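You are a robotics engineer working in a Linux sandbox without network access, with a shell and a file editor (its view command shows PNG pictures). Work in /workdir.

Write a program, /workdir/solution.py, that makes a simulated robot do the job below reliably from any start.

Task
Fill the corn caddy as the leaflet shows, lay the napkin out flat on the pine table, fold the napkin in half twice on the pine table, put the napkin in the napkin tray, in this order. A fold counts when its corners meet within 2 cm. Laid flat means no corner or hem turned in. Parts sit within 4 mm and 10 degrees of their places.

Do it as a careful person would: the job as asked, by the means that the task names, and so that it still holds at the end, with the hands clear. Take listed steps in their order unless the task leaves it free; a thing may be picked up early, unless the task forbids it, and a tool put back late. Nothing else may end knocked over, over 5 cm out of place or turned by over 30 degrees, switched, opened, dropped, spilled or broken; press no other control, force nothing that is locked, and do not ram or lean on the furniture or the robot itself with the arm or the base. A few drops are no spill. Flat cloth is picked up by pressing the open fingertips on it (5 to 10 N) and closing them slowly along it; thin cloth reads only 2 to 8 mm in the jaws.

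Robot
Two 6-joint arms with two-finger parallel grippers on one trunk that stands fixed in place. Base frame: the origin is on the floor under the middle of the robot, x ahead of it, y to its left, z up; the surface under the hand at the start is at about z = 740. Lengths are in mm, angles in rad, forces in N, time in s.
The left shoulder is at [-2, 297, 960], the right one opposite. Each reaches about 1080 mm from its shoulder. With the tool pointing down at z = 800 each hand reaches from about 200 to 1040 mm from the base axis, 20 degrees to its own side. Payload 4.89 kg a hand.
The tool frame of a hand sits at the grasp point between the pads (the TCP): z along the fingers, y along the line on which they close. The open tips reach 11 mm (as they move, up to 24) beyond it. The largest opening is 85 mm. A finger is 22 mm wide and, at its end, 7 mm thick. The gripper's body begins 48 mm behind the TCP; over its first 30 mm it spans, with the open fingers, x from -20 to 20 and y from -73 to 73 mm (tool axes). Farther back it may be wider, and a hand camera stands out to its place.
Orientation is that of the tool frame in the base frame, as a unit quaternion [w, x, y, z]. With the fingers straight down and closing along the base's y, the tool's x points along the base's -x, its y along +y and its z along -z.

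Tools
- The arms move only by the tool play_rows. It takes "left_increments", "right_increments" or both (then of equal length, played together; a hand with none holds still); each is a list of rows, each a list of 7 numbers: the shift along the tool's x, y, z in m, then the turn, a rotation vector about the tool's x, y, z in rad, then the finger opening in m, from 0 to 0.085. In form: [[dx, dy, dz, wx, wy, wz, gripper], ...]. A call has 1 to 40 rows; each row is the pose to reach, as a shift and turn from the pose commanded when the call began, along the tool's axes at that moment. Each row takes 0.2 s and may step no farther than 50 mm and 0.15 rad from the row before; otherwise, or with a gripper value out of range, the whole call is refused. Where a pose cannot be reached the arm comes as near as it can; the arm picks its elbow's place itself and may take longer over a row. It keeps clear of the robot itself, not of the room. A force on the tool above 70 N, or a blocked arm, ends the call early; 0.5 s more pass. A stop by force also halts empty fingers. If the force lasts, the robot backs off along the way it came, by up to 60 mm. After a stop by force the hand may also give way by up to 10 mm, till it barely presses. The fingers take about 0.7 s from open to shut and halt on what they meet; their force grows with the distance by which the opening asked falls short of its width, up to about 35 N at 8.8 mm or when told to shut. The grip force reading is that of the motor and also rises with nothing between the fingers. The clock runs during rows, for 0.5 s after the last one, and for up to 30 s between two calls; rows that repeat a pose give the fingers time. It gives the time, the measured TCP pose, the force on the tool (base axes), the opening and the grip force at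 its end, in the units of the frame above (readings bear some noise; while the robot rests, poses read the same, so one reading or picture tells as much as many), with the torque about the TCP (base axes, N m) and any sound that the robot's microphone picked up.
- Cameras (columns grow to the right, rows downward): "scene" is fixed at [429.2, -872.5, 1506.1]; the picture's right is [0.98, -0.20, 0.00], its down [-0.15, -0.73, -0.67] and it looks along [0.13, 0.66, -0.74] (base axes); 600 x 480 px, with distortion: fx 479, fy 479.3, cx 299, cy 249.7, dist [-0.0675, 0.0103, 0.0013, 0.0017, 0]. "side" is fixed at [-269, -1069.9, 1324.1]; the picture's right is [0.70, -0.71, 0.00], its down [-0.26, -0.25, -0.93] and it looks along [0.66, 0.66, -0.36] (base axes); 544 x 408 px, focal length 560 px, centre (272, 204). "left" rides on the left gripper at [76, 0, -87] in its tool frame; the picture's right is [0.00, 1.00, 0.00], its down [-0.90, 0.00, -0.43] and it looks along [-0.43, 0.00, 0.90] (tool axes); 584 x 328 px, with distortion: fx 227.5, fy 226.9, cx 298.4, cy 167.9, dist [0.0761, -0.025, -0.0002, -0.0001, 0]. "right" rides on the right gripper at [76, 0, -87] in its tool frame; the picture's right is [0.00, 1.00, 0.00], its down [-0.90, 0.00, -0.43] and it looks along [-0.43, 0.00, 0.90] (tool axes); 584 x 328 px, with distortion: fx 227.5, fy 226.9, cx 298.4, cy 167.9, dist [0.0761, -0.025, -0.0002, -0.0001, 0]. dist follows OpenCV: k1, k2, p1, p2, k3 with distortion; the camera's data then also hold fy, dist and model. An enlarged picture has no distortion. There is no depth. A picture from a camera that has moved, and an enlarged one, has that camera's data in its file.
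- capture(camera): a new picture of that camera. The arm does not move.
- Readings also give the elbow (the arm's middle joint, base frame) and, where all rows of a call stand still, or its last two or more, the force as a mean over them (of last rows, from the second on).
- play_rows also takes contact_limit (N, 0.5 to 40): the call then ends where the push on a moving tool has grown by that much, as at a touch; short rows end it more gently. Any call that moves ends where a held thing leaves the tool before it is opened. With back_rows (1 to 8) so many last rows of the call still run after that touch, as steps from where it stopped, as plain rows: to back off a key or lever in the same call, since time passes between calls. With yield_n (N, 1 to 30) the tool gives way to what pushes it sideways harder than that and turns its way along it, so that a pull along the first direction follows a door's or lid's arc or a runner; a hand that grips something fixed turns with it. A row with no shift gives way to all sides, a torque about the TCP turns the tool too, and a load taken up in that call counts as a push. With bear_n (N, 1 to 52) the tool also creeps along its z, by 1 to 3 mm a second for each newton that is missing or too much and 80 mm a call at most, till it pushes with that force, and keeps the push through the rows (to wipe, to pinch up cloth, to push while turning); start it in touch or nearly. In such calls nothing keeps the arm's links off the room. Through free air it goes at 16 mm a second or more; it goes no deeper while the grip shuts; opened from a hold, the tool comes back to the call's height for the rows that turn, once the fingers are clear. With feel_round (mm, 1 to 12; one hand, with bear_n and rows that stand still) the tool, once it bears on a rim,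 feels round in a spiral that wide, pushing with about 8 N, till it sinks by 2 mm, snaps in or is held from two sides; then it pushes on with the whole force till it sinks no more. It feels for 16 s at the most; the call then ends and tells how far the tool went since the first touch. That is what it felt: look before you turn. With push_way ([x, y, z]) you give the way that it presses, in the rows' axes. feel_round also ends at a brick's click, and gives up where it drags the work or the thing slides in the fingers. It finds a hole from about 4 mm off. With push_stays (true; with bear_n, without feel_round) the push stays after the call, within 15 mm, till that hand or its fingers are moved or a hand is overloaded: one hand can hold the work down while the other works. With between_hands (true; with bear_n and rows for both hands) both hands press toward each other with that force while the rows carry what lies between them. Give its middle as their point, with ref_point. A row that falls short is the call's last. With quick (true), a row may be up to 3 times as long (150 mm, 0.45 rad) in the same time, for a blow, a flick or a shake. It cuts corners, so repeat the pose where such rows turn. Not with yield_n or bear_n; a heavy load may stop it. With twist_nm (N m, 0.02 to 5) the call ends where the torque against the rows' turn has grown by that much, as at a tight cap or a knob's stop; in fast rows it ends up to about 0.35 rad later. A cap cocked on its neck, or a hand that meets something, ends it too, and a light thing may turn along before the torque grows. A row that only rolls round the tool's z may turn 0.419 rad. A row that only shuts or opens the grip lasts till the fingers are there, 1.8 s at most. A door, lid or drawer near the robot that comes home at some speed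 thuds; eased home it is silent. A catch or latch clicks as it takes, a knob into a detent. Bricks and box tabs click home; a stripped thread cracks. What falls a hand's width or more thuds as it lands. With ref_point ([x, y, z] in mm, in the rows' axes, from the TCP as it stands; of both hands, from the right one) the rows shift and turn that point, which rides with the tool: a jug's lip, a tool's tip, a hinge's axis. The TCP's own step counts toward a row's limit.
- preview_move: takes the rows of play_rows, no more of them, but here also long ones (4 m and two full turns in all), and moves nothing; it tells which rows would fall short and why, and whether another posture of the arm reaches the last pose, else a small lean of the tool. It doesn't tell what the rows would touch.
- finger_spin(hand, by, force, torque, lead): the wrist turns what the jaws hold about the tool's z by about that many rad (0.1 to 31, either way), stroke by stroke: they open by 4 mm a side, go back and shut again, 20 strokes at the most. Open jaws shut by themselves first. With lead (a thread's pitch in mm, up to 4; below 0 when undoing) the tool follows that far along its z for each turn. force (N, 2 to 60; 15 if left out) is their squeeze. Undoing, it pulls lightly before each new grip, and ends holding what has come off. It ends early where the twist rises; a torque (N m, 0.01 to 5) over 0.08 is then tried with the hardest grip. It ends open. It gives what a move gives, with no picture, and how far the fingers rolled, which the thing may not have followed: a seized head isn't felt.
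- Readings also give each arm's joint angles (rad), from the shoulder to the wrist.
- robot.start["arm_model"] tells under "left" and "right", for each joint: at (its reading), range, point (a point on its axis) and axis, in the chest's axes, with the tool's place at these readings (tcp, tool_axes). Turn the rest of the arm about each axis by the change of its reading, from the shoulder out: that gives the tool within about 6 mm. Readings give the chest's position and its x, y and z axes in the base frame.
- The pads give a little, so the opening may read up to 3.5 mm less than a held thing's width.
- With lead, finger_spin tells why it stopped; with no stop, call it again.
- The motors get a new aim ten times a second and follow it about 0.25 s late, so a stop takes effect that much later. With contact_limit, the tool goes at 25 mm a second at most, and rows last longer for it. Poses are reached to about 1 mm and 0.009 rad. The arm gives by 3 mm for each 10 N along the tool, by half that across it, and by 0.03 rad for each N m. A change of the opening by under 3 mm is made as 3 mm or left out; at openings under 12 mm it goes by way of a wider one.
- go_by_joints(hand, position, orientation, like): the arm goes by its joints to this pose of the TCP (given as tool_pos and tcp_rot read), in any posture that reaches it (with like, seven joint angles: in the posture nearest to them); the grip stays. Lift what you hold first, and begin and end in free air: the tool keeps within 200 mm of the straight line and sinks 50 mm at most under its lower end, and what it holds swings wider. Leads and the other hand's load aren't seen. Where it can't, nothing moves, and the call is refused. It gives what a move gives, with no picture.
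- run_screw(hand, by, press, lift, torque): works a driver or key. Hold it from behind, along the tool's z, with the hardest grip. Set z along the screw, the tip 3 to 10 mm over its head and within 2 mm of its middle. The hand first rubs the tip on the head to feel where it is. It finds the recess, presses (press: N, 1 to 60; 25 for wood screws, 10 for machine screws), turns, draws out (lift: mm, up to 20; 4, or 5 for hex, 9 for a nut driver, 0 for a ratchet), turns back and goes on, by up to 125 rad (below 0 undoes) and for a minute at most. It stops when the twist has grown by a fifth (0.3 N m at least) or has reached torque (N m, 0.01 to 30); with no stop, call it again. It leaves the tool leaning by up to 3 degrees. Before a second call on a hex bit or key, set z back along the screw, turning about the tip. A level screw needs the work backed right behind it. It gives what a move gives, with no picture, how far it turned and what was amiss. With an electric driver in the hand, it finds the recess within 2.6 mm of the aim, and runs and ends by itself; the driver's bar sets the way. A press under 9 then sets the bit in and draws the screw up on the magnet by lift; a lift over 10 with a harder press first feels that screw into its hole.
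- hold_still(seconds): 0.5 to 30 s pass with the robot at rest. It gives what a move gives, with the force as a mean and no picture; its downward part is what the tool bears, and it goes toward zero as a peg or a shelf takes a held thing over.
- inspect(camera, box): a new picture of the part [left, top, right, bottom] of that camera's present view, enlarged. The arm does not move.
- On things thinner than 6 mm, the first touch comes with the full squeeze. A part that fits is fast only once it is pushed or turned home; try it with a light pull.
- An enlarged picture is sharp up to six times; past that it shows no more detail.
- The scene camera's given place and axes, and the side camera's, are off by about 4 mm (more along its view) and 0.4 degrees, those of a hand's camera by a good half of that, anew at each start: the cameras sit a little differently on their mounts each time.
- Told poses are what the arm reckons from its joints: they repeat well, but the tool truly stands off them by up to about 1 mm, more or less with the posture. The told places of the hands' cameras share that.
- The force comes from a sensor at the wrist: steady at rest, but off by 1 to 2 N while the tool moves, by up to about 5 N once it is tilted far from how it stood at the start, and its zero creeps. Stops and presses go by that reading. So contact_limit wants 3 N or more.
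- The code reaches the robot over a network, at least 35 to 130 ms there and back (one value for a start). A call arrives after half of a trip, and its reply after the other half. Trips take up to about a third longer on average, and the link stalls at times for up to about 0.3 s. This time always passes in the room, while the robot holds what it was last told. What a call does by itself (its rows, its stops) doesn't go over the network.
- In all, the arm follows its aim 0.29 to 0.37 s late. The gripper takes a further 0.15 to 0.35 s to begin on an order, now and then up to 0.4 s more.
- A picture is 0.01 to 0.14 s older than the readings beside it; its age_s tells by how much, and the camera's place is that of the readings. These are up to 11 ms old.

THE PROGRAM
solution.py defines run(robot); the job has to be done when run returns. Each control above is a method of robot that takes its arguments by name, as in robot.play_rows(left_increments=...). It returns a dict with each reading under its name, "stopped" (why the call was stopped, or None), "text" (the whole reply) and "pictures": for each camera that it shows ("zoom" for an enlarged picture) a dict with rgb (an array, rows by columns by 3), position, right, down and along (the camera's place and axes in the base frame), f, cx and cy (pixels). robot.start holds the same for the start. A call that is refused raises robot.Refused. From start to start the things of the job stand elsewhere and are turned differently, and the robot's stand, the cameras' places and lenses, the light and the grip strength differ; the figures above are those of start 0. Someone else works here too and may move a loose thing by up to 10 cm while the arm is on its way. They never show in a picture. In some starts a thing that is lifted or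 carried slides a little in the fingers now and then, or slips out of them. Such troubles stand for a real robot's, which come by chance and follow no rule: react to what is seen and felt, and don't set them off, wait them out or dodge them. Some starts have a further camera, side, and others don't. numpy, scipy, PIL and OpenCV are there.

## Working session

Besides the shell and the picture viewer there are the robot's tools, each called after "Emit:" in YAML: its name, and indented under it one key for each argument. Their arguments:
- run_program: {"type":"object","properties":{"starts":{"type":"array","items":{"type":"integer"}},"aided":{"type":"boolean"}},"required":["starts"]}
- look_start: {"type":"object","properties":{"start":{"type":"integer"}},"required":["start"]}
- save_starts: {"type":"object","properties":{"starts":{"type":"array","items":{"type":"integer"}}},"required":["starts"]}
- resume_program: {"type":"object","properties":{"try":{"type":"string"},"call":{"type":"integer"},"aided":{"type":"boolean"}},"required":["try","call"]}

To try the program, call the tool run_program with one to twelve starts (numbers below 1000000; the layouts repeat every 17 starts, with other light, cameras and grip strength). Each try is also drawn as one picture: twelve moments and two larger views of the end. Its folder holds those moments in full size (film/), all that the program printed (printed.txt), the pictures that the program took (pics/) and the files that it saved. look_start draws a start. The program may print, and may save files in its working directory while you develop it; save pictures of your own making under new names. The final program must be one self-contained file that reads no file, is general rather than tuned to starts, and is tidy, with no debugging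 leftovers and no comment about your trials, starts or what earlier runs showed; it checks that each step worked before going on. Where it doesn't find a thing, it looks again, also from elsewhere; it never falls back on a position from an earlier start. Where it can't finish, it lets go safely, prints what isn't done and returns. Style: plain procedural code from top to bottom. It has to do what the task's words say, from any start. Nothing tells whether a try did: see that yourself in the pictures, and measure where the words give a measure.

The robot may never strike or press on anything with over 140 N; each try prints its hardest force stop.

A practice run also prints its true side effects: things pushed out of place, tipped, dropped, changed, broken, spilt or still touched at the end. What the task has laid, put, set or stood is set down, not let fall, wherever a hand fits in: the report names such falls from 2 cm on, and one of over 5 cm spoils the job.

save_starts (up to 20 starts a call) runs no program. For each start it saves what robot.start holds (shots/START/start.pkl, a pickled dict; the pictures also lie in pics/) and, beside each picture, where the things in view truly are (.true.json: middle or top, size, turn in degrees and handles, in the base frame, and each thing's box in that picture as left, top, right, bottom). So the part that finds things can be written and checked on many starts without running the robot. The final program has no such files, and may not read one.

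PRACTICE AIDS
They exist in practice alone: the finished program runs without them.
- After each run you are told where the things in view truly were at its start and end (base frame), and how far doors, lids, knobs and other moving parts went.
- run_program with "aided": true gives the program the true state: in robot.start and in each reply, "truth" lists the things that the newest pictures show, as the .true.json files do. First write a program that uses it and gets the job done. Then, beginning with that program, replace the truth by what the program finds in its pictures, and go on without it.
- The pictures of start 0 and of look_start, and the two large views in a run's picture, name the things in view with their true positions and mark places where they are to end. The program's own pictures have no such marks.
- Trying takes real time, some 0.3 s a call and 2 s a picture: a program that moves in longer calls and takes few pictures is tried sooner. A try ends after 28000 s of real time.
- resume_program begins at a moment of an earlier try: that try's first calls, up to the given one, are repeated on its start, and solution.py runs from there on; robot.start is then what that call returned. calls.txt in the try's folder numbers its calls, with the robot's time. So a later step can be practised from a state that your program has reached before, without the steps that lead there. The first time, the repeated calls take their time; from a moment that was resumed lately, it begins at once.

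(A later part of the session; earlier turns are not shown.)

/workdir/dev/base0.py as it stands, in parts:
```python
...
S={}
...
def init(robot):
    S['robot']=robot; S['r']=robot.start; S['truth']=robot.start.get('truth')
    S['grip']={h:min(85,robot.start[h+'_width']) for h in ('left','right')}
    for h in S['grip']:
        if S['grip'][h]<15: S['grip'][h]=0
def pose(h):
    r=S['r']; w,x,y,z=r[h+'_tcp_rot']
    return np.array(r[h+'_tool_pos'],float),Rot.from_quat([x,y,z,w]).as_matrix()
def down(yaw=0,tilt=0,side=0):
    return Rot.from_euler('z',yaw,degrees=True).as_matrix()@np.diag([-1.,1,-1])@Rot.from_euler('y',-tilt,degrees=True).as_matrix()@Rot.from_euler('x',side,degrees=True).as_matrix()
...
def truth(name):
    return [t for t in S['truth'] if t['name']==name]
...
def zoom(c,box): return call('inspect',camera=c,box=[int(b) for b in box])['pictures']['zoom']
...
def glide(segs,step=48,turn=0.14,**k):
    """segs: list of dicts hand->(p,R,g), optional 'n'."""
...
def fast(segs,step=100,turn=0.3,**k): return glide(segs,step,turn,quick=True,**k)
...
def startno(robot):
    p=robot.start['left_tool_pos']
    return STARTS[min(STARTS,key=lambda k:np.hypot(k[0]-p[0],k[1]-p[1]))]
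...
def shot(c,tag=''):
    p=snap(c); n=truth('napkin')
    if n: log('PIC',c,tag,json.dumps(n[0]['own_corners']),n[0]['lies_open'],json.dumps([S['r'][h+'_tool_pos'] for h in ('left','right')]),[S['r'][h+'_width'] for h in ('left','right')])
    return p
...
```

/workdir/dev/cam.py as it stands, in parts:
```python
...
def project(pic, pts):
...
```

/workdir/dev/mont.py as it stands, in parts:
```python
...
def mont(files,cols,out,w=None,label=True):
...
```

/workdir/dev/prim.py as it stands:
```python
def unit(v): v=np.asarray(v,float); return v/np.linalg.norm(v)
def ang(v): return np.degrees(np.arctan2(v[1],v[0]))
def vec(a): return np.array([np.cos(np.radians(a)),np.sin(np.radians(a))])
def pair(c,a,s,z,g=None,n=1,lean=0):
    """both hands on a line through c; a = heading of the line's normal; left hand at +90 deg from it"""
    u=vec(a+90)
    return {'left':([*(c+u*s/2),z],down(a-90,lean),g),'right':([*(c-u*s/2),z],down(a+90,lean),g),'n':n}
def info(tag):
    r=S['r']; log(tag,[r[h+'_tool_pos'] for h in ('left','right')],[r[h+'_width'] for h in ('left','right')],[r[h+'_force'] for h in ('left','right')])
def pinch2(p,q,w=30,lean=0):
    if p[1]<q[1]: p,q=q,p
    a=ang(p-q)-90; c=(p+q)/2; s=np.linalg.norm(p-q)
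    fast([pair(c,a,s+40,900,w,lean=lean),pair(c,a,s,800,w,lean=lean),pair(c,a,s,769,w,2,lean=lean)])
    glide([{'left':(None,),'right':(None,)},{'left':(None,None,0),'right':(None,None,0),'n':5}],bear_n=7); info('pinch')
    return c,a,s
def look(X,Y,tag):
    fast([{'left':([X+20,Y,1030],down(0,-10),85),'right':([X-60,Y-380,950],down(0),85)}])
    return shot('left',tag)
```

View /workdir/v/m.png

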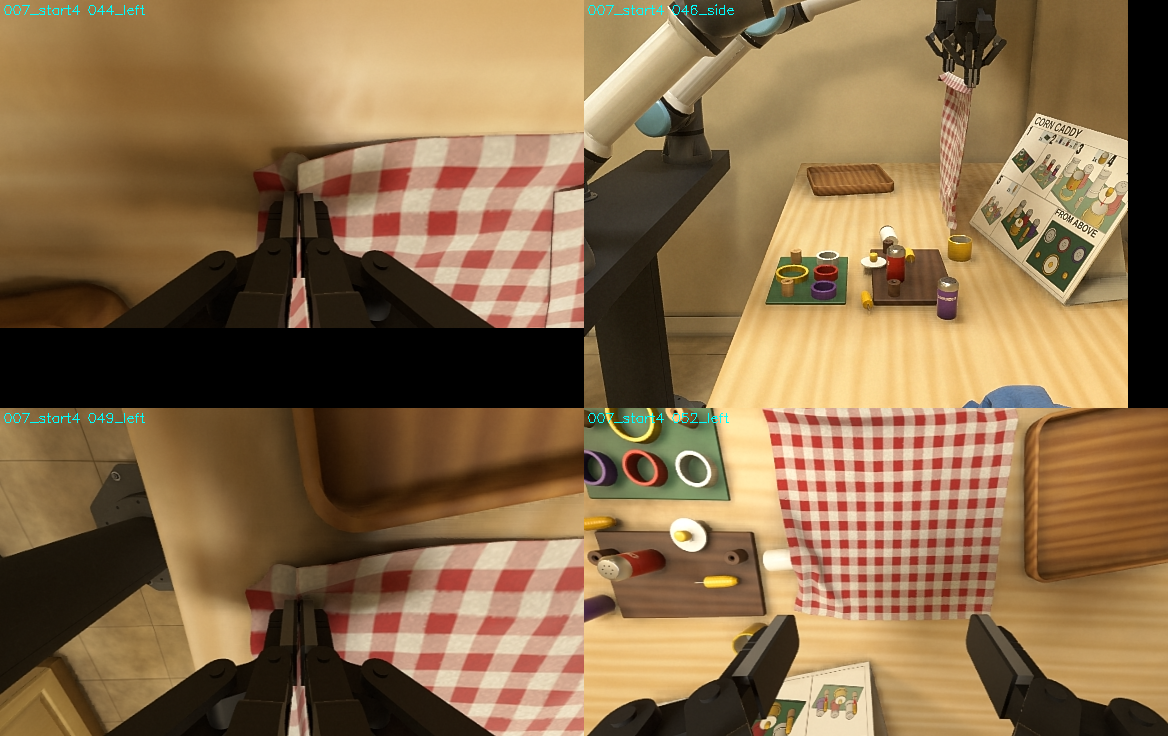

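```bash
cd /workdir
cat > dev/cloth.py <<'E'
from scipy import ndimage
SIDE = 340.0
def top_map(pic, centre, half=300, z=742.0):
    g = np.arange(-half, half, dtype=float)
    X, Y = np.meshgrid(centre[0] + g, centre[1] + g)
    px = project(pic, np.dstack([X, Y, np.full_like(X, z)])).astype(np.float32)
    h, w = pic['rgb'].shape[:2]
    seen = (px[..., 0] > 0) & (px[..., 0] < w - 1) & (px[..., 1] > 0) & (px[..., 1] < h - 1)
    return cv2.remap(pic['rgb'], px[..., 0], px[..., 1], cv2.INTER_LINEAR), seen, np.array(centre[:2], float) - half
def disc(r): return cv2.getStructuringElement(cv2.MORPH_ELLIPSE, (2 * r + 1, 2 * r + 1))
def cloth_map(rgb, seen):
    L = np.log(cv2.GaussianBlur(rgb.astype(np.float32), (0, 0), 1.2) + 4)
    bg, rg = L[..., 2] - L[..., 1], L[..., 0] - L[..., 1]
    lit = seen & (L[..., 0] > np.percentile(L[..., 0][seen], 70) - 0.6)
    wood = lit & (bg < np.percentile(bg[lit], 45))
    bg, rg = bg - np.median(bg[wood]), rg - np.median(rg[wood])
    red = seen & (rg > 0.5) & (bg > 0.1)
    n, lab, st, cen = cv2.connectedComponentsWithStats(red.astype(np.uint8))
    small = (st[:, 4] > 12) & (st[:, 4] < 450); small[0] = False
    near = cv2.dilate(small[lab].astype(np.uint8), disc(22))
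    n2, lab2 = cv2.connectedComponents(near)
    votes = np.bincount(lab2[cen[small, 1].astype(int), cen[small, 0].astype(int)], minlength=max(n2, 2)); votes[0] = 0
    if votes.max() < 6: return None
    near = lab2 == votes.argmax()
    core = cv2.erode(cv2.morphologyEx(near.astype(np.uint8), cv2.MORPH_CLOSE, disc(15)), disc(24)) > 0
    level = np.median(bg[core | (red & near)])
    pale = seen & near & ((bg > 0.55 * level) | red)
    m = cv2.morphologyEx(pale.astype(np.uint8), cv2.MORPH_CLOSE, disc(2))
    m = cv2.morphologyEx(ndimage.binary_fill_holes(m | core).astype(np.uint8), cv2.MORPH_OPEN, disc(3))
    n, lab, st, _ = cv2.connectedComponentsWithStats(m)
    m = (lab == 1 + st[1:, 4].argmax()).astype(np.uint8)
    g = np.clip(rg, -0.2, 0.9)
    grad = cv2.Sobel(g, cv2.CV_32F, 1, 0) + 1j * cv2.Sobel(g, cv2.CV_32F, 0, 1)
    size = np.abs(grad) * cv2.erode(m, disc(3))
    return {'mask': m, 'weave': size * np.exp(4j * np.angle(grad)), 'size': size,
            'outline': max(cv2.findContours(m, cv2.RETR_EXTERNAL, cv2.CHAIN_APPROX_NONE)[0], key=len)[:, 0].astype(float)}
def sample(img, pts):
    p = np.round(pts).astype(int)
    return img[np.clip(p[..., 1], 0, img.shape[0] - 1), np.clip(p[..., 0], 0, img.shape[1] - 1)]
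def patch(p, u, us, ns):
    n = np.array([-u[1], u[0]])
    return p + np.asarray(us, float)[:, None, None] * u + np.asarray(ns, float)[None, :, None] * n
def hems(c):
    """Straight runs of the outline, best first: (score, start, end); the cloth lies left of start->end."""
    P = c['outline']
    if cv2.contourArea(P.astype(np.float32), True) < 0: P = P[::-1]
    V = cv2.approxPolyDP(P.astype(np.float32)[:, None], 4, True)[:, 0]
    idx = sorted(int(np.argmin(np.linalg.norm(P - v, axis=1))) for v in V)
    out = []
    for i in idx:
        for j in idx:
            d = np.linalg.norm(P[j] - P[i])
            if d < 60: continue
            u = (P[j] - P[i]) / d
            run = P[np.arange(i, j + (j < i) * len(P)) % len(P)] - P[i]
            off, al = run @ [-u[1], u[0]], run @ u
            if off.min() < -12 or off.max() > 25 or al.min() < -5 or al.max() > d + 5: continue
            band = (P[i] + run[::2, None] + np.arange(3, 24, 2)[None, :, None] * np.array([-u[1], u[0]]))
            w, s = sample(c['weave'], band).sum(), sample(c['size'], band).sum()
            fit = (w * np.exp(-4j * np.arctan2(u[1], u[0]))).real / max(s, 1e-6)
            out.append((d * fit - np.abs(off).mean() * 2, P[i], P[j], fit))
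    return sorted(out, key=lambda e: -e[0])
def tips(c):
    P = c['outline']
    k = disc(35).astype(np.float32)
    sharp = 1 - sample(cv2.filter2D(c['mask'].astype(np.float32), -1, k / k.sum()), P)
    peak = (sharp == ndimage.maximum_filter1d(sharp, 51, mode='wrap')) & (sharp > 0.55)
    return P[peak], sharp[peak]
def hold_near(c, p, u, ahead=0.0):
    """Nearest point to p where both fingertips, closing across u, stand on cloth."""
    cand = (p + np.dstack(np.meshgrid(np.arange(-70, 71, 2), np.arange(-70, 71, 2)))).reshape(-1, 2)
    feet = patch(np.zeros(2), u, [-9, 0, 9], [-23, -15, 0, 15, 23]).reshape(-1, 2)
    cover = sample(c['mask'], cand[:, None] + feet).mean(1)
    return cand[np.argmax(cover * 200 - np.linalg.norm(cand - p, axis=1))]
def room_for_both(p, q):
    """p for the left hand, q for the right"""
    wl = p + 100 * unit(np.array([60, 290]) - p); wr = q + 100 * unit(np.array([60, -290]) - q)
    return min(np.linalg.norm(a - b) for a in (p, wl) for b in (q, wr)) > 128
def squareness(c):
    (x, y), (a, b), t = cv2.minAreaRect(c['outline'].astype(np.float32))
    box = cv2.boxPoints(((x, y), (a, b), t))
    cen = np.array([x, y])
    quad = np.array([c['outline'][np.argmax((c['outline'] - cen) @ unit(k - cen))] for k in box])
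    return quad, c['mask'].sum() / SIDE ** 2
E
cat > dev/e5.py <<'E'
def info(tag):
    r=S['r']; log(tag,[r[h+'_tool_pos'] for h in ('left','right')],[r[h+'_width'] for h in ('left','right')])
def go(segs,**k):
    r=glide(segs,**k)
    if r['stopped'] and 'left the tool' in r['stopped']: r=glide(segs[-2:],**k)
    return r
def view(at,tag):
    fast([{'left':([S['X']-30,S['Y']+300,1000],down(-70),85),'right':([at[0],at[1]-52,1153],down(90),85)},{'right':(None,),'n':1}])
    pic=zoom('right',[115,0,480,205])
    n=truth('napkin')
    rgb,seen,o=top_map(pic,at); c=cloth_map(rgb,seen); c['o']=o; c['rgb']=rgb
    S['k']+=1
    np.savez_compressed('map%02d.npz'%S['k'],rgb=rgb,seen=seen,o=o,true=np.array(n[0]['own_corners']) if n else 0,open=n[0]['lies_open'] if n else 0)
    if n: log('VIEW',S['k'],tag,json.dumps(n[0]['own_corners']),n[0]['lies_open'],'area %.2f'%(c['mask'].sum()/SIDE**2))
    return c
def pinch_pair(p,q,w=30):
    if p[1]<q[1]: p,q=q,p
    a=ang(p-q)-90; c=(p+q)/2; s=np.linalg.norm(p-q)
    fast([pair(c,a,max(s,240),930,w),pair(c,a,s,830,w),pair(c,a,s,769,w,2)])
    glide([{'left':(None,),'right':(None,)},{'left':(None,None,0),'right':(None,None,0),'n':5}],bear_n=7); info('pinch')
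    return c,a,s
def release(c,a,s,w=34):
    glide([pair(c,a,s,768,w,3),pair(c,a,s,768,w,1),pair(c,a,s,860,w,2)])
def spread(p,q,inside,clean):
    E,Y=S['E'],S['Y']
    c,a,s=pinch_pair(p,q)
    way=1 if (inside-c)@vec(a)>0 else -1
    x0,x1=(E+440,E+60) if way>0 else (E+10,E+390)
    P=lambda x:np.array([x,Y])
    top=1160
    go([pair(c+way*vec(a)*40,a,s-4,880),pair(c+way*vec(a)*90,a,s-4,1060),pair(P(x0),0,max(s-10,150),top)],step=80,turn=.25,quick=True)
    if clean: s=s-2
    else:
        glide([pair(P(x0),0,345,top)],contact_limit=3); info('stretch')
        s=np.linalg.norm(pose('left')[0]-pose('right')[0])-8
        go([pair(P(x0),0,s-30,top-90),pair(P(x0),0,s,top),pair(P(x0),0,s,top,n=1)],step=100,quick=True)
    go([pair(P(x0),0,s,1100),pair(P(x1+way*40),0,s,790),pair(P(x1),0,s,768,n=2)])
    release(P(x1),0,s)
    return P(x1)
def choose(c,held,variant):
    o=c['o']; cen=np.array(ndimage.center_of_mass(c['mask']))[::-1]
    def ok(p,q):
        p,q=p+o,q+o
        if p[1]<q[1]: p,q=q,p
        return room_for_both(p,q)
    area=c['mask'].sum()/SIDE**2
    if area>0.36:
        best=None
        for sc,a,b,fit in hems(c):
            u=unit(b-a); n=np.array([-u[1],u[0]])
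            if held is not None and abs((a+b)[0]/2+o[0]-held[0])<60 and abs(u[1])>0.8: sc*=0.4
            if best is not None and sc<=best[0]: continue
            p,q=hold_near(c,a+14*u+25*n,u),hold_near(c,b-14*u+25*n,u)
            if ok(p,q): best=(sc,p,q,np.linalg.norm(b-a),fit)
        if best and best[0]>50:
            log('hem',round(best[0]),round(best[3]),round(best[4],2)); return best[1]+o,best[2]+o,cen+o,best[3]>SIDE-12
    T,sh=tips(c); best=None
    for i in range(len(T)):
        for j in range(i):
            u=unit(T[i]-T[j]); n=np.array([-u[1],u[0]]); n*=np.sign((cen-T[i])@n)
            p,q=hold_near(c,T[i],u),hold_near(c,T[j],u)
            if not ok(p,q): continue
            bulge=-((c['outline']-T[i])@n).min()
            sc=sh[i]+sh[j]-bulge/200
            if best is None or sc>best[0]: best=(sc,p,q,bulge)
    log('tips',len(T),best and (round(best[0],2),round(best[3])))
    return best[1]+o,best[2]+o,cen+o,False
def fold(c,axis,two,tag):
    quad,_=squareness(c); quad=quad+c['o']
    mids=(quad+np.roll(quad,-1,0))/2
    k=0 if abs(unit(mids[0]-mids[2])[axis])>abs(unit(mids[1]-mids[3])[axis]) else 1
    p,q=mids[k],mids[k+2]; u=unit(q-p); half=np.linalg.norm(mids[1-k]-mids[3-k])/2
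    if two:
        m,a,s=pinch_pair(p+u*15,q-u*15); n=vec(a)
        if axis==1: way=1
        else: way=1 if n[1]<0 else -1
        st=m+way*n*(half/2+15); en=st-way*n*(half+30)
        go([pair(m,a,s,800),pair(m,a,s,765+half+10),pair(st,a,s,765+half+15,n=2),pair(st,a,s,765+half+15,n=2)]); shot('side',tag)
        go([pair(en+way*n*25,a,s,785),pair(en,a,s,768,n=2)]); release(en,a,s,24)
    else:
        m=(p+q)/2; a=ang(u*np.sign(u[1]))-90; n=vec(a); R=down(a+90)
        one=lambda p,z,g=None,n=1:{'right':([*p,z],R,g),'n':n}
        fast([one(m,850,30),one(m,769,30,2)]); glide([{'right':(None,)},{'right':(None,None,0),'n':5}],bear_n=7); info('pinch')
        st=m+n*(half/2+15); en=st-n*(half+30)
        go([one(m,800),one(m,765+half+20),one(st,765+half+25,n=2),one(st,765+half+25,n=2)]); shot('side',tag)
        go([one(en+n*25,785),one(en,768,n=2)]); glide([one(en,768,24,3),one(en,768,24),one(en,860,24,2)])
def run(robot):
    init(robot); no=startno(robot); t0=time.time(); S['k']=0
    T=truth('pine table')[0]['top']; S['E']=T[0]-395
    tr=[t for t in truth('napkin tray') if 'top' in t]
    b=truth('seasoning board')[0]
    y1=(tr[0]['top'][1]-110*(abs(np.cos(np.radians(tr[0]['yaw'])))+abs(np.sin(np.radians(tr[0]['yaw']))))-8) if tr else T[1]+400
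    S['Y']=(b['centre'][1]+120+y1)/2; S['X']=S['E']+230
    at=np.array([S['X'],S['Y']]); held=None
    for k in range(5):
        c=view(at,'pass%d'%k)
        if truth('napkin')[0]['lies_open']>0.93 or k==4: break
        held=spread(*choose(c,held,no))
    if truth('napkin')[0]['lies_open']>0.93:
        fold(c,0,True,'f1'); c=view(at,'fold1')
        fold(c,1,no%4!=0,'f2'); c=view(at,'fold2')
    log('real',time.time()-t0)
E
cat > dev/t.py <<'E'
for f in ['base0','cam','prim','cloth','e5']: exec(open('/workdir/dev/%s.py'%f).read())
import pickle,sys,glob
sys.path.insert(0,'/workdir/dev'); from mont import mont
def load(f):
    p=json.load(open(f[:-4]+'.json')); p['rgb']=cv2.imread(f)[...,::-1].copy(); p['position']=np.array(p['position']); return p
log=lambda *a:print(*a)
ims=[]
for f in ['runs/006_start4/pics/038_left.png','runs/007_start4/pics/052_left.png']+[sorted(glob.glob('runs/006_start%d/pics/*_left.png'%i))[1] for i in range(10)]+[sorted(glob.glob('runs/006_start%d/pics/*_left.png'%i))[-1] for i in (6,1,8)]:
    p=load(f); rgb,seen,o=top_map(p,p['position'][:2]+[70,0],220); c=cloth_map(rgb,seen); c['o']=o
    im=rgb[...,::-1].copy(); cv2.polylines(im,[c['outline'].astype(int)],1,(0,255,0))
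    a,b,_,_=choose(c,None,0)
    for k in (a,b): cv2.circle(im,tuple((k-o).astype(int)),5,(255,0,0),-1)
    for k in tips(c)[0]: cv2.circle(im,tuple(k.astype(int)),3,(255,255,0),-1)
    ims.append(im)
mont(ims,5,'/workdir/v/m.png',360)
E
python3 dev/t.py
```

```text
hem 111 305 0.4
hem 103 325 0.32
tips 9 (np.float64(1.31), 11)
tips 9 (np.float64(1.16), 39)
tips 9 (np.float64(1.56), 6)
tips 11 (np.float64(1.27), 39)
tips 11 (np.float64(1.23), 29)
tips 9 (np.float64(1.24), 18)
tips 8 (np.float64(1.2), 29)
tips 9 (np.float64(1.28), 24)
tips 8 (np.float64(1.22), 18)
tips 6 (np.float64(1.28), 39)
hem 122 287 0.44
tips 10 (np.float64(1.39), 14)
tips 11 (np.float64(1.28), 45)
```

View /workdir/v/m.png

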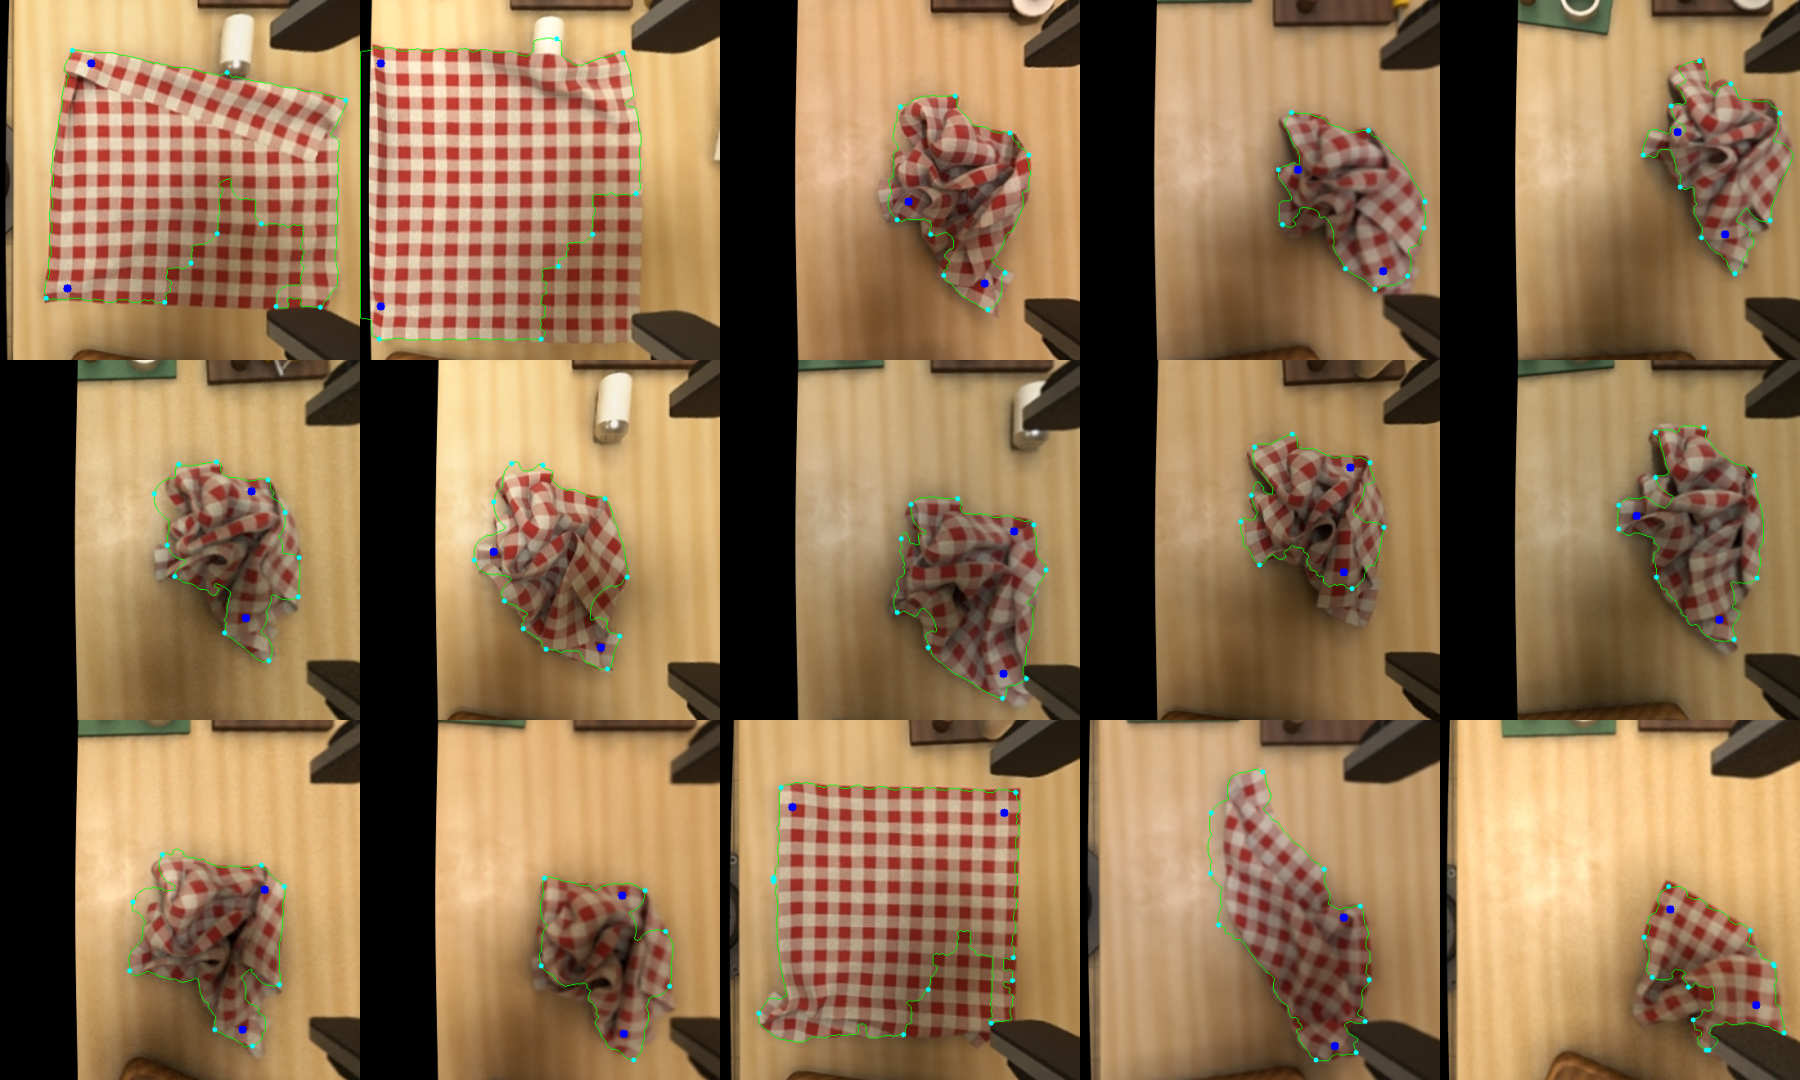

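```bash
cd /workdir; cat > dev/t2.py <<'E'
for f in ['base0','cam','prim','cloth','e5']: exec(open('/workdir/dev/%s.py'%f).read())
import pickle,sys,glob
sys.path.insert(0,'/workdir/dev'); from mont import mont
def load(f):
    p=json.load(open(f[:-4]+'.json')); p['rgb']=cv2.imread(f)[...,::-1].copy(); p['position']=np.array(p['position']); return p
ims=[]
P=[load(f) for f in ['runs/006_start4/pics/038_left.png',sorted(glob.glob('runs/006_start6/pics/*_left.png'))[1],sorted(glob.glob('runs/006_start8/pics/*_left.png'))[1]]]
P+=[pickle.load(open('shots/24/start.pkl','rb'))['pictures']['right']]
for k,p in enumerate(P):
    rgb,seen,o=top_map(p,p['position'][:2]+[70,0] if k<3 else [669,-120],220)
    L = np.log(cv2.GaussianBlur(rgb.astype(np.float32), (0, 0), 1.2) + 4)
    bg, rg = L[..., 2] - L[..., 1], L[..., 0] - L[..., 1]
    bg-=np.percentile(bg[seen],30); rg-=np.percentile(rg[seen],40)
    f=lambda a,s:cv2.applyColorMap(np.clip(64+a*s,0,255).astype(np.uint8),cv2.COLORMAP_TURBO)
    ims+=[rgb[...,::-1].copy(),f(bg,320),f(rg,320),f(bg+1.3*rg,200)]
mont(ims,4,'/workdir/v/m.png',400)
E
python3 dev/t2.py
```

```text
(no output)
```

View /workdir/v/m.png

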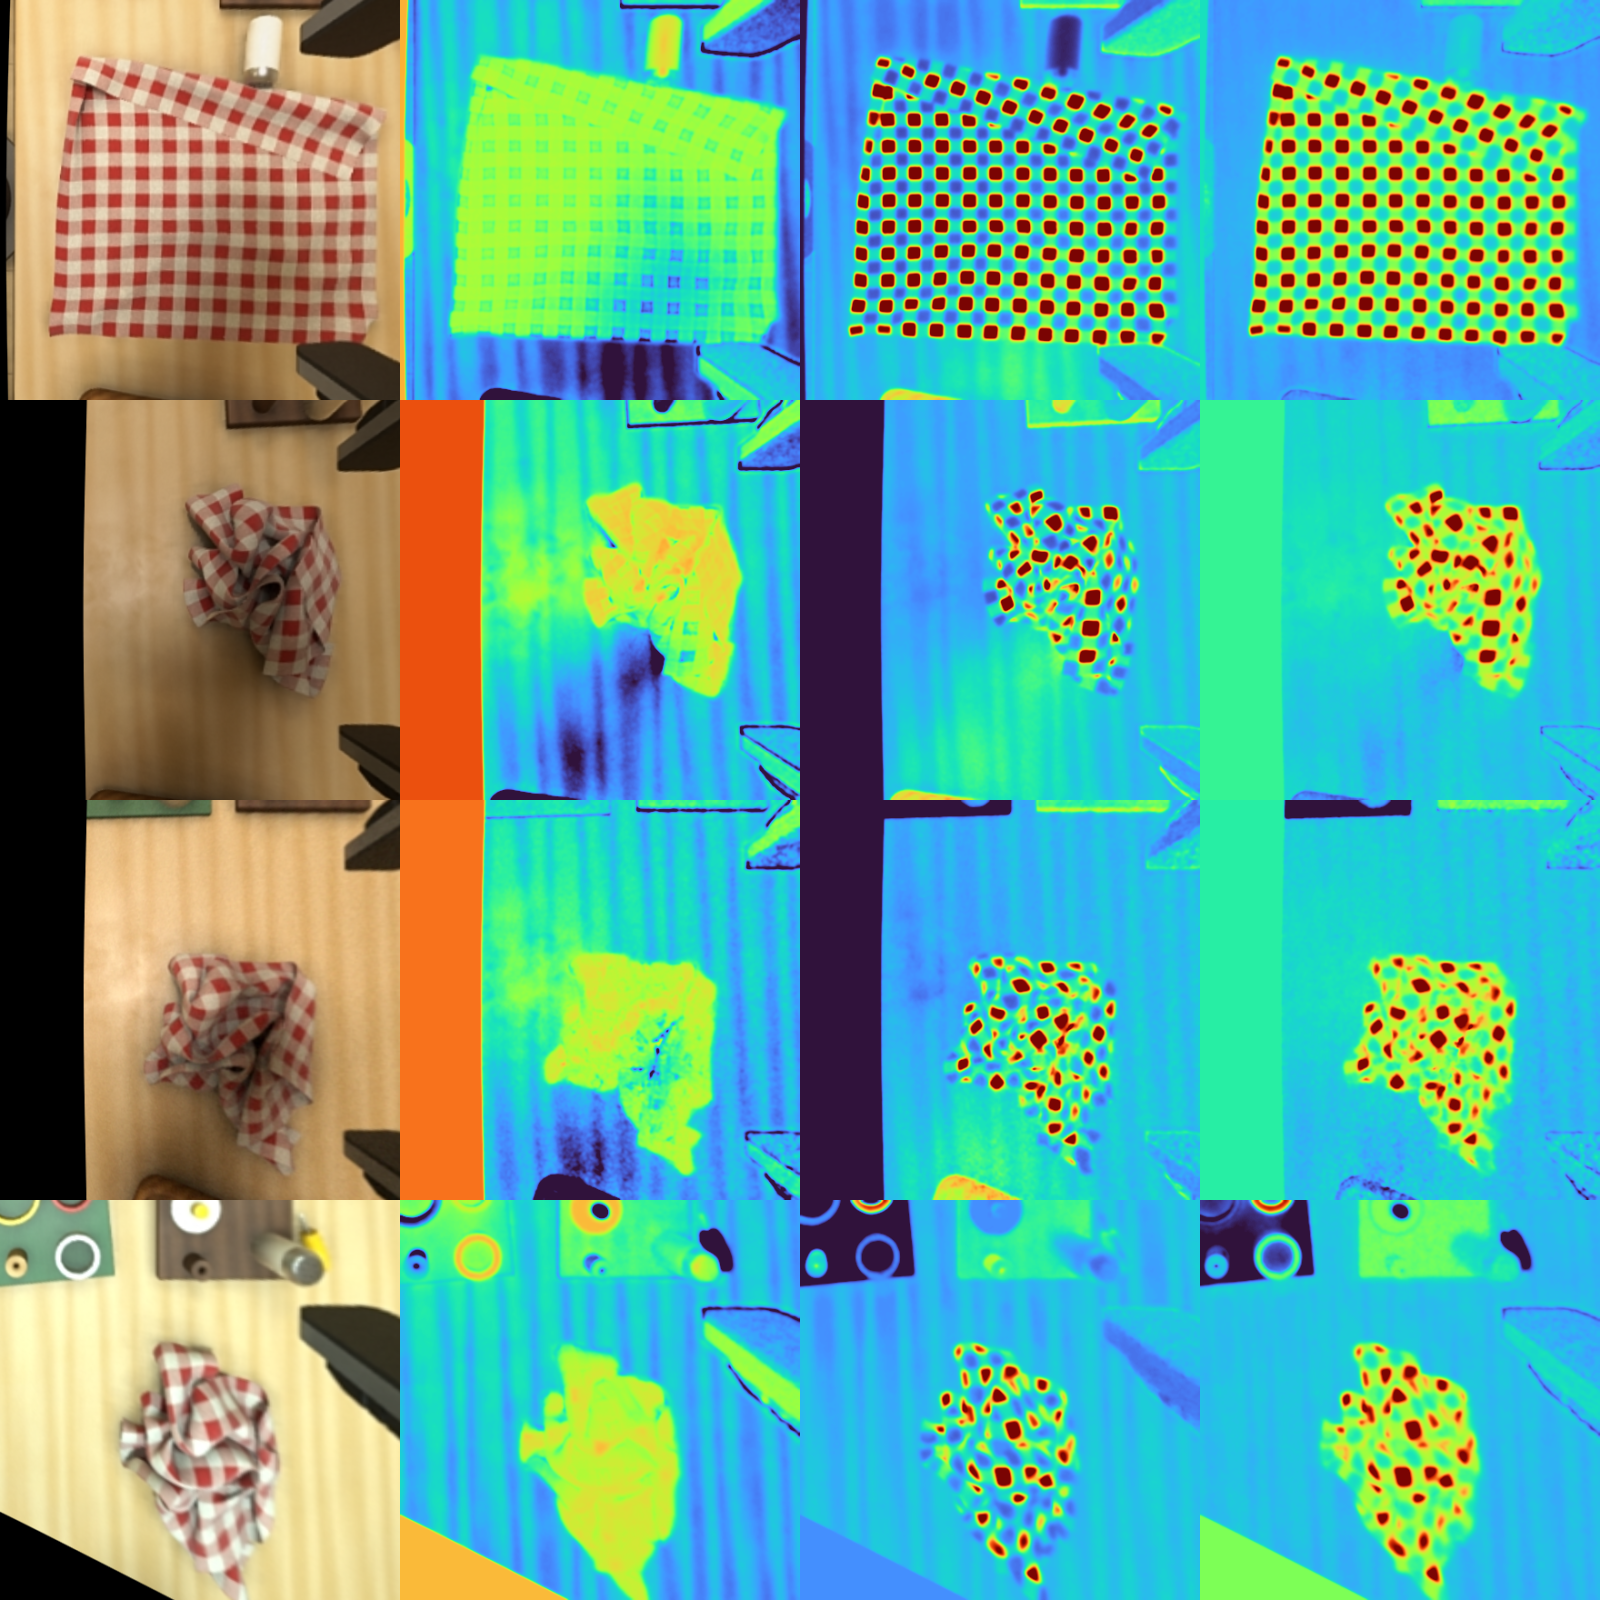

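```bash
cd /workdir; python3 - <<'E'
s=open('dev/cloth.py').read()
a=s.index('def cloth_map'); b=s.index('def sample')
s=s[:a]+'''def smooth(img, sigma): return cv2.GaussianBlur(np.float32(img), (0, 0), sigma)
def local_mean(img, where, sigma):
    if not where.any(): return np.zeros_like(img)
    return (smooth(img * where, sigma) + 1e-3 * img[where].mean()) / (smooth(where, sigma) + 1e-3)
def grow(mask, r): return cv2.distanceTransform(np.uint8(~(mask > 0)), cv2.DIST_L2, 5) <= r
def cloth_map(rgb, seen):
    L = np.log(smooth(rgb, 1.2) + 4)
    bg, rg = L[..., 2] - L[..., 1], L[..., 0] - L[..., 1]
    lit = seen & (L[..., 0] > np.percentile(L[..., 0][seen], 70) - 0.6)
    wood = lit & (bg < np.percentile(bg[lit], 45))
    M = bg + 1.3 * rg
    M -= np.median(M[wood])
    red = seen & (M > 0.6) & (cv2.morphologyEx(M, cv2.MORPH_TOPHAT, np.ones((25, 25))) > 0.5)
    peaks = red & (M == cv2.dilate(M, disc(7)))
    n, lab = cv2.connectedComponents(np.uint8(grow(red, 17)))
    votes = np.bincount(lab[peaks], minlength=2); votes[0] = 0
    if votes.max() < 8: return None
    red &= lab == votes.argmax()
    level = np.median(M[peaks & red])
    bright = L[..., 0] > local_mean(L[..., 0], red, 15) - 0.5
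    sure = seen & grow(red, 24) & bright & (M > 0.24 * level)
    sure = cv2.morphologyEx(np.uint8(sure), cv2.MORPH_OPEN, disc(2)) > 0
    inner = ndimage.binary_fill_holes(~grow(~grow(sure, 10), 11))
    bare = seen & ~grow(sure, 14) & (np.abs(M) < 0.2) & bright
    hi, lo = local_mean(bg, sure & ~red, 14), local_mean(bg, bare, 14)
    pale = seen & grow(sure, 17) & bright & (bg > (hi + lo) / 2) & (bg > lo + 0.06)
    m = ndimage.binary_fill_holes(pale | inner | (sure & (M > 0.4 * level)))
    m = cv2.morphologyEx(np.uint8(m), cv2.MORPH_OPEN, disc(3))
    n, lab, st, _ = cv2.connectedComponentsWithStats(m)
    if n < 2: return None
    m = np.uint8(lab == 1 + st[1:, 4].argmax())
    inside = ~grow(m == 0, 2)
    g = np.exp(-rg)
    g = smooth((g - local_mean(g, inside, 15)) * inside, 3.5)
    gx, gy = np.gradient(g)[::-1]
    h = (np.gradient(gx, axis=1) - np.gradient(gy, axis=0) + 2j * np.gradient(gx, axis=0)) * ~grow(m == 0, 7)
    return {'mask': m, 'weave': h * h / (np.abs(h) + 1e-9), 'size': np.abs(h),
            'outline': max(cv2.findContours(m, cv2.RETR_EXTERNAL, cv2.CHAIN_APPROX_NONE)[0], key=len)[:, 0].astype(float)}
'''+s[b:]
s=s.replace("np.arange(3, 24, 2)","np.arange(8, 30, 2)")
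open('dev/cloth.py','w').write(s)
E
time python3 dev/t.py
```

```text
hem 181 341 0.54
hem 182 354 0.53
tips 12 (np.float64(1.32), 13)
tips 7 (np.float64(1.16), 52)
tips 9 (np.float64(1.43), 7)
tips 10 (np.float64(1.45), 7)
tips 11 (np.float64(1.19), 28)
tips 7 (np.float64(1.33), 6)
tips 10 (np.float64(1.23), 25)
tips 9 (np.float64(1.41), 13)
tips 8 (np.float64(1.51), 3)
tips 7 (np.float64(1.16), 22)
hem 148 279 0.54
tips 9 (np.float64(1.47), 13)
tips 7 (np.float64(1.32), 18)
real	0m2.615s
user	0m2.735s
sys	0m0.112s
```

View /workdir/v/m.png

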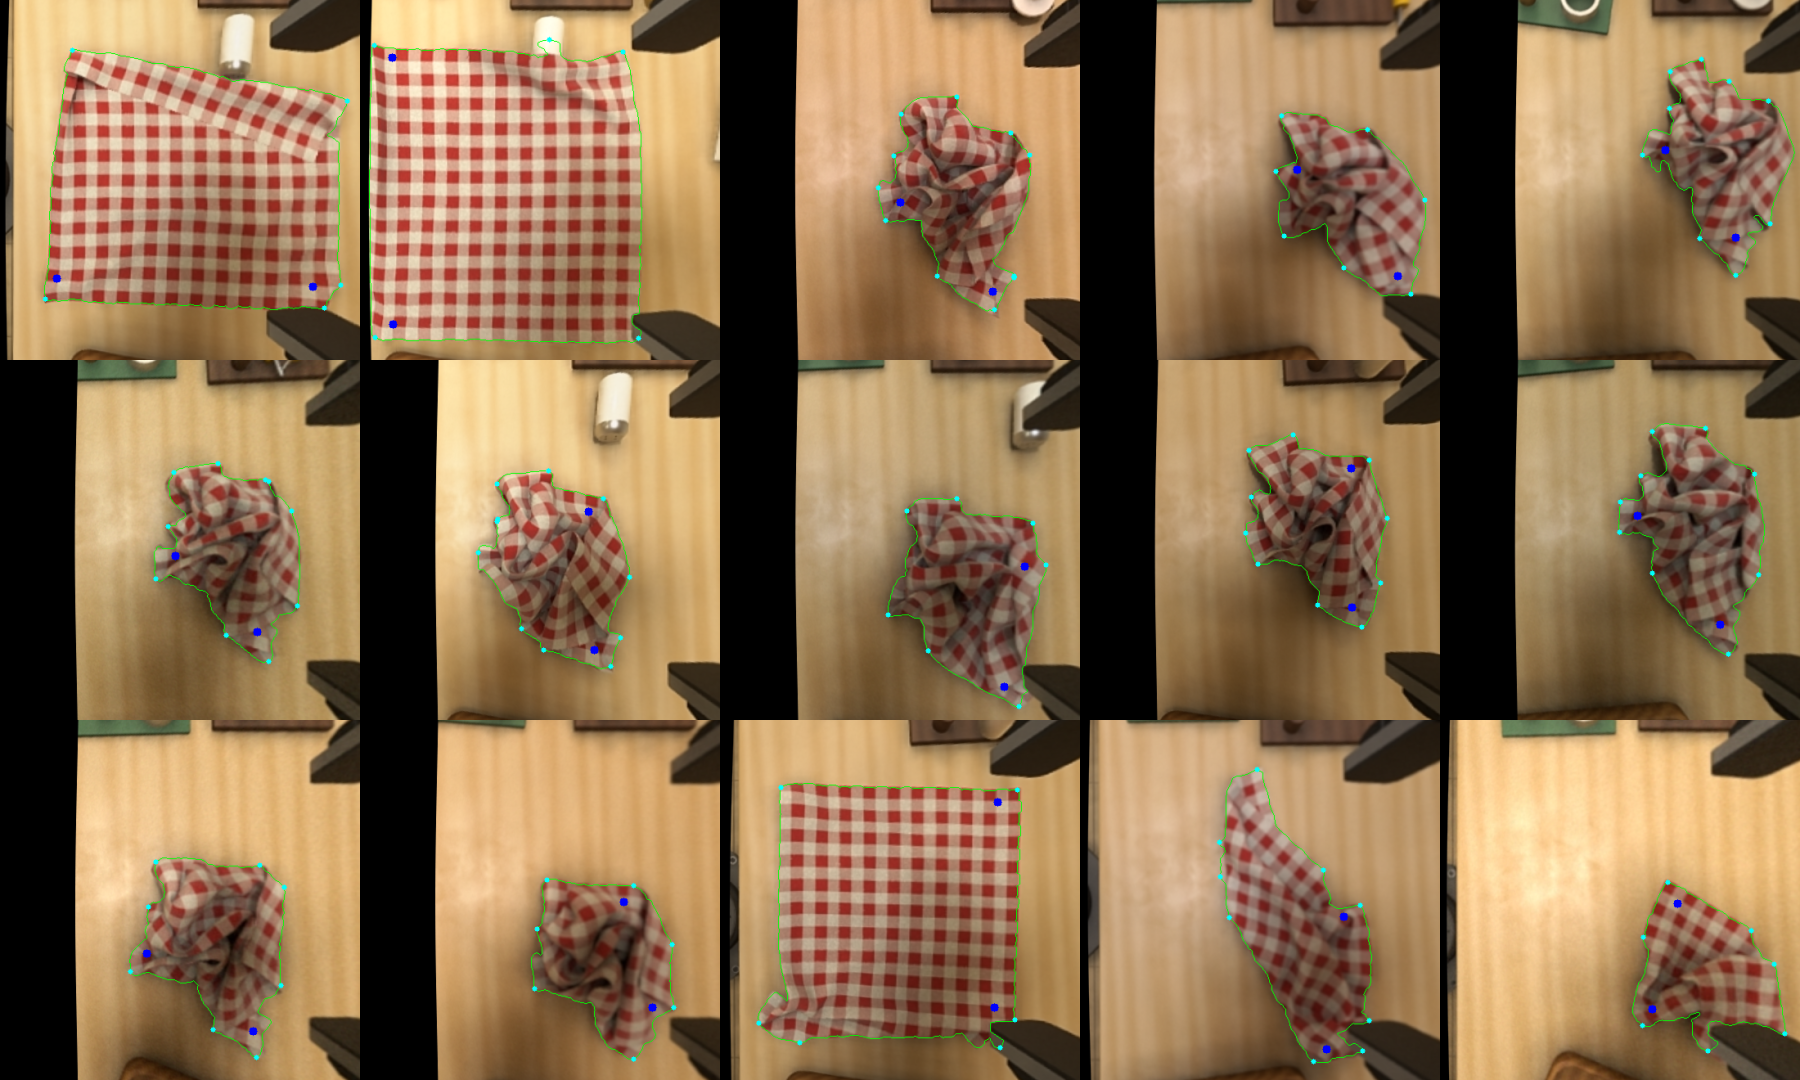

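```bash
cd /workdir; sed -i 's/^SIDE = 340.0/SIDE = 350.0/; s|/ max(s, 1e-6)$|/ max(0.55 * s, 1e-6)|' dev/cloth.py; cat dev/base0.py dev/cam.py dev/prim.py dev/cloth.py dev/e5.py > solution.py; python3 -c "import solution"
```

```text
(no output)
```

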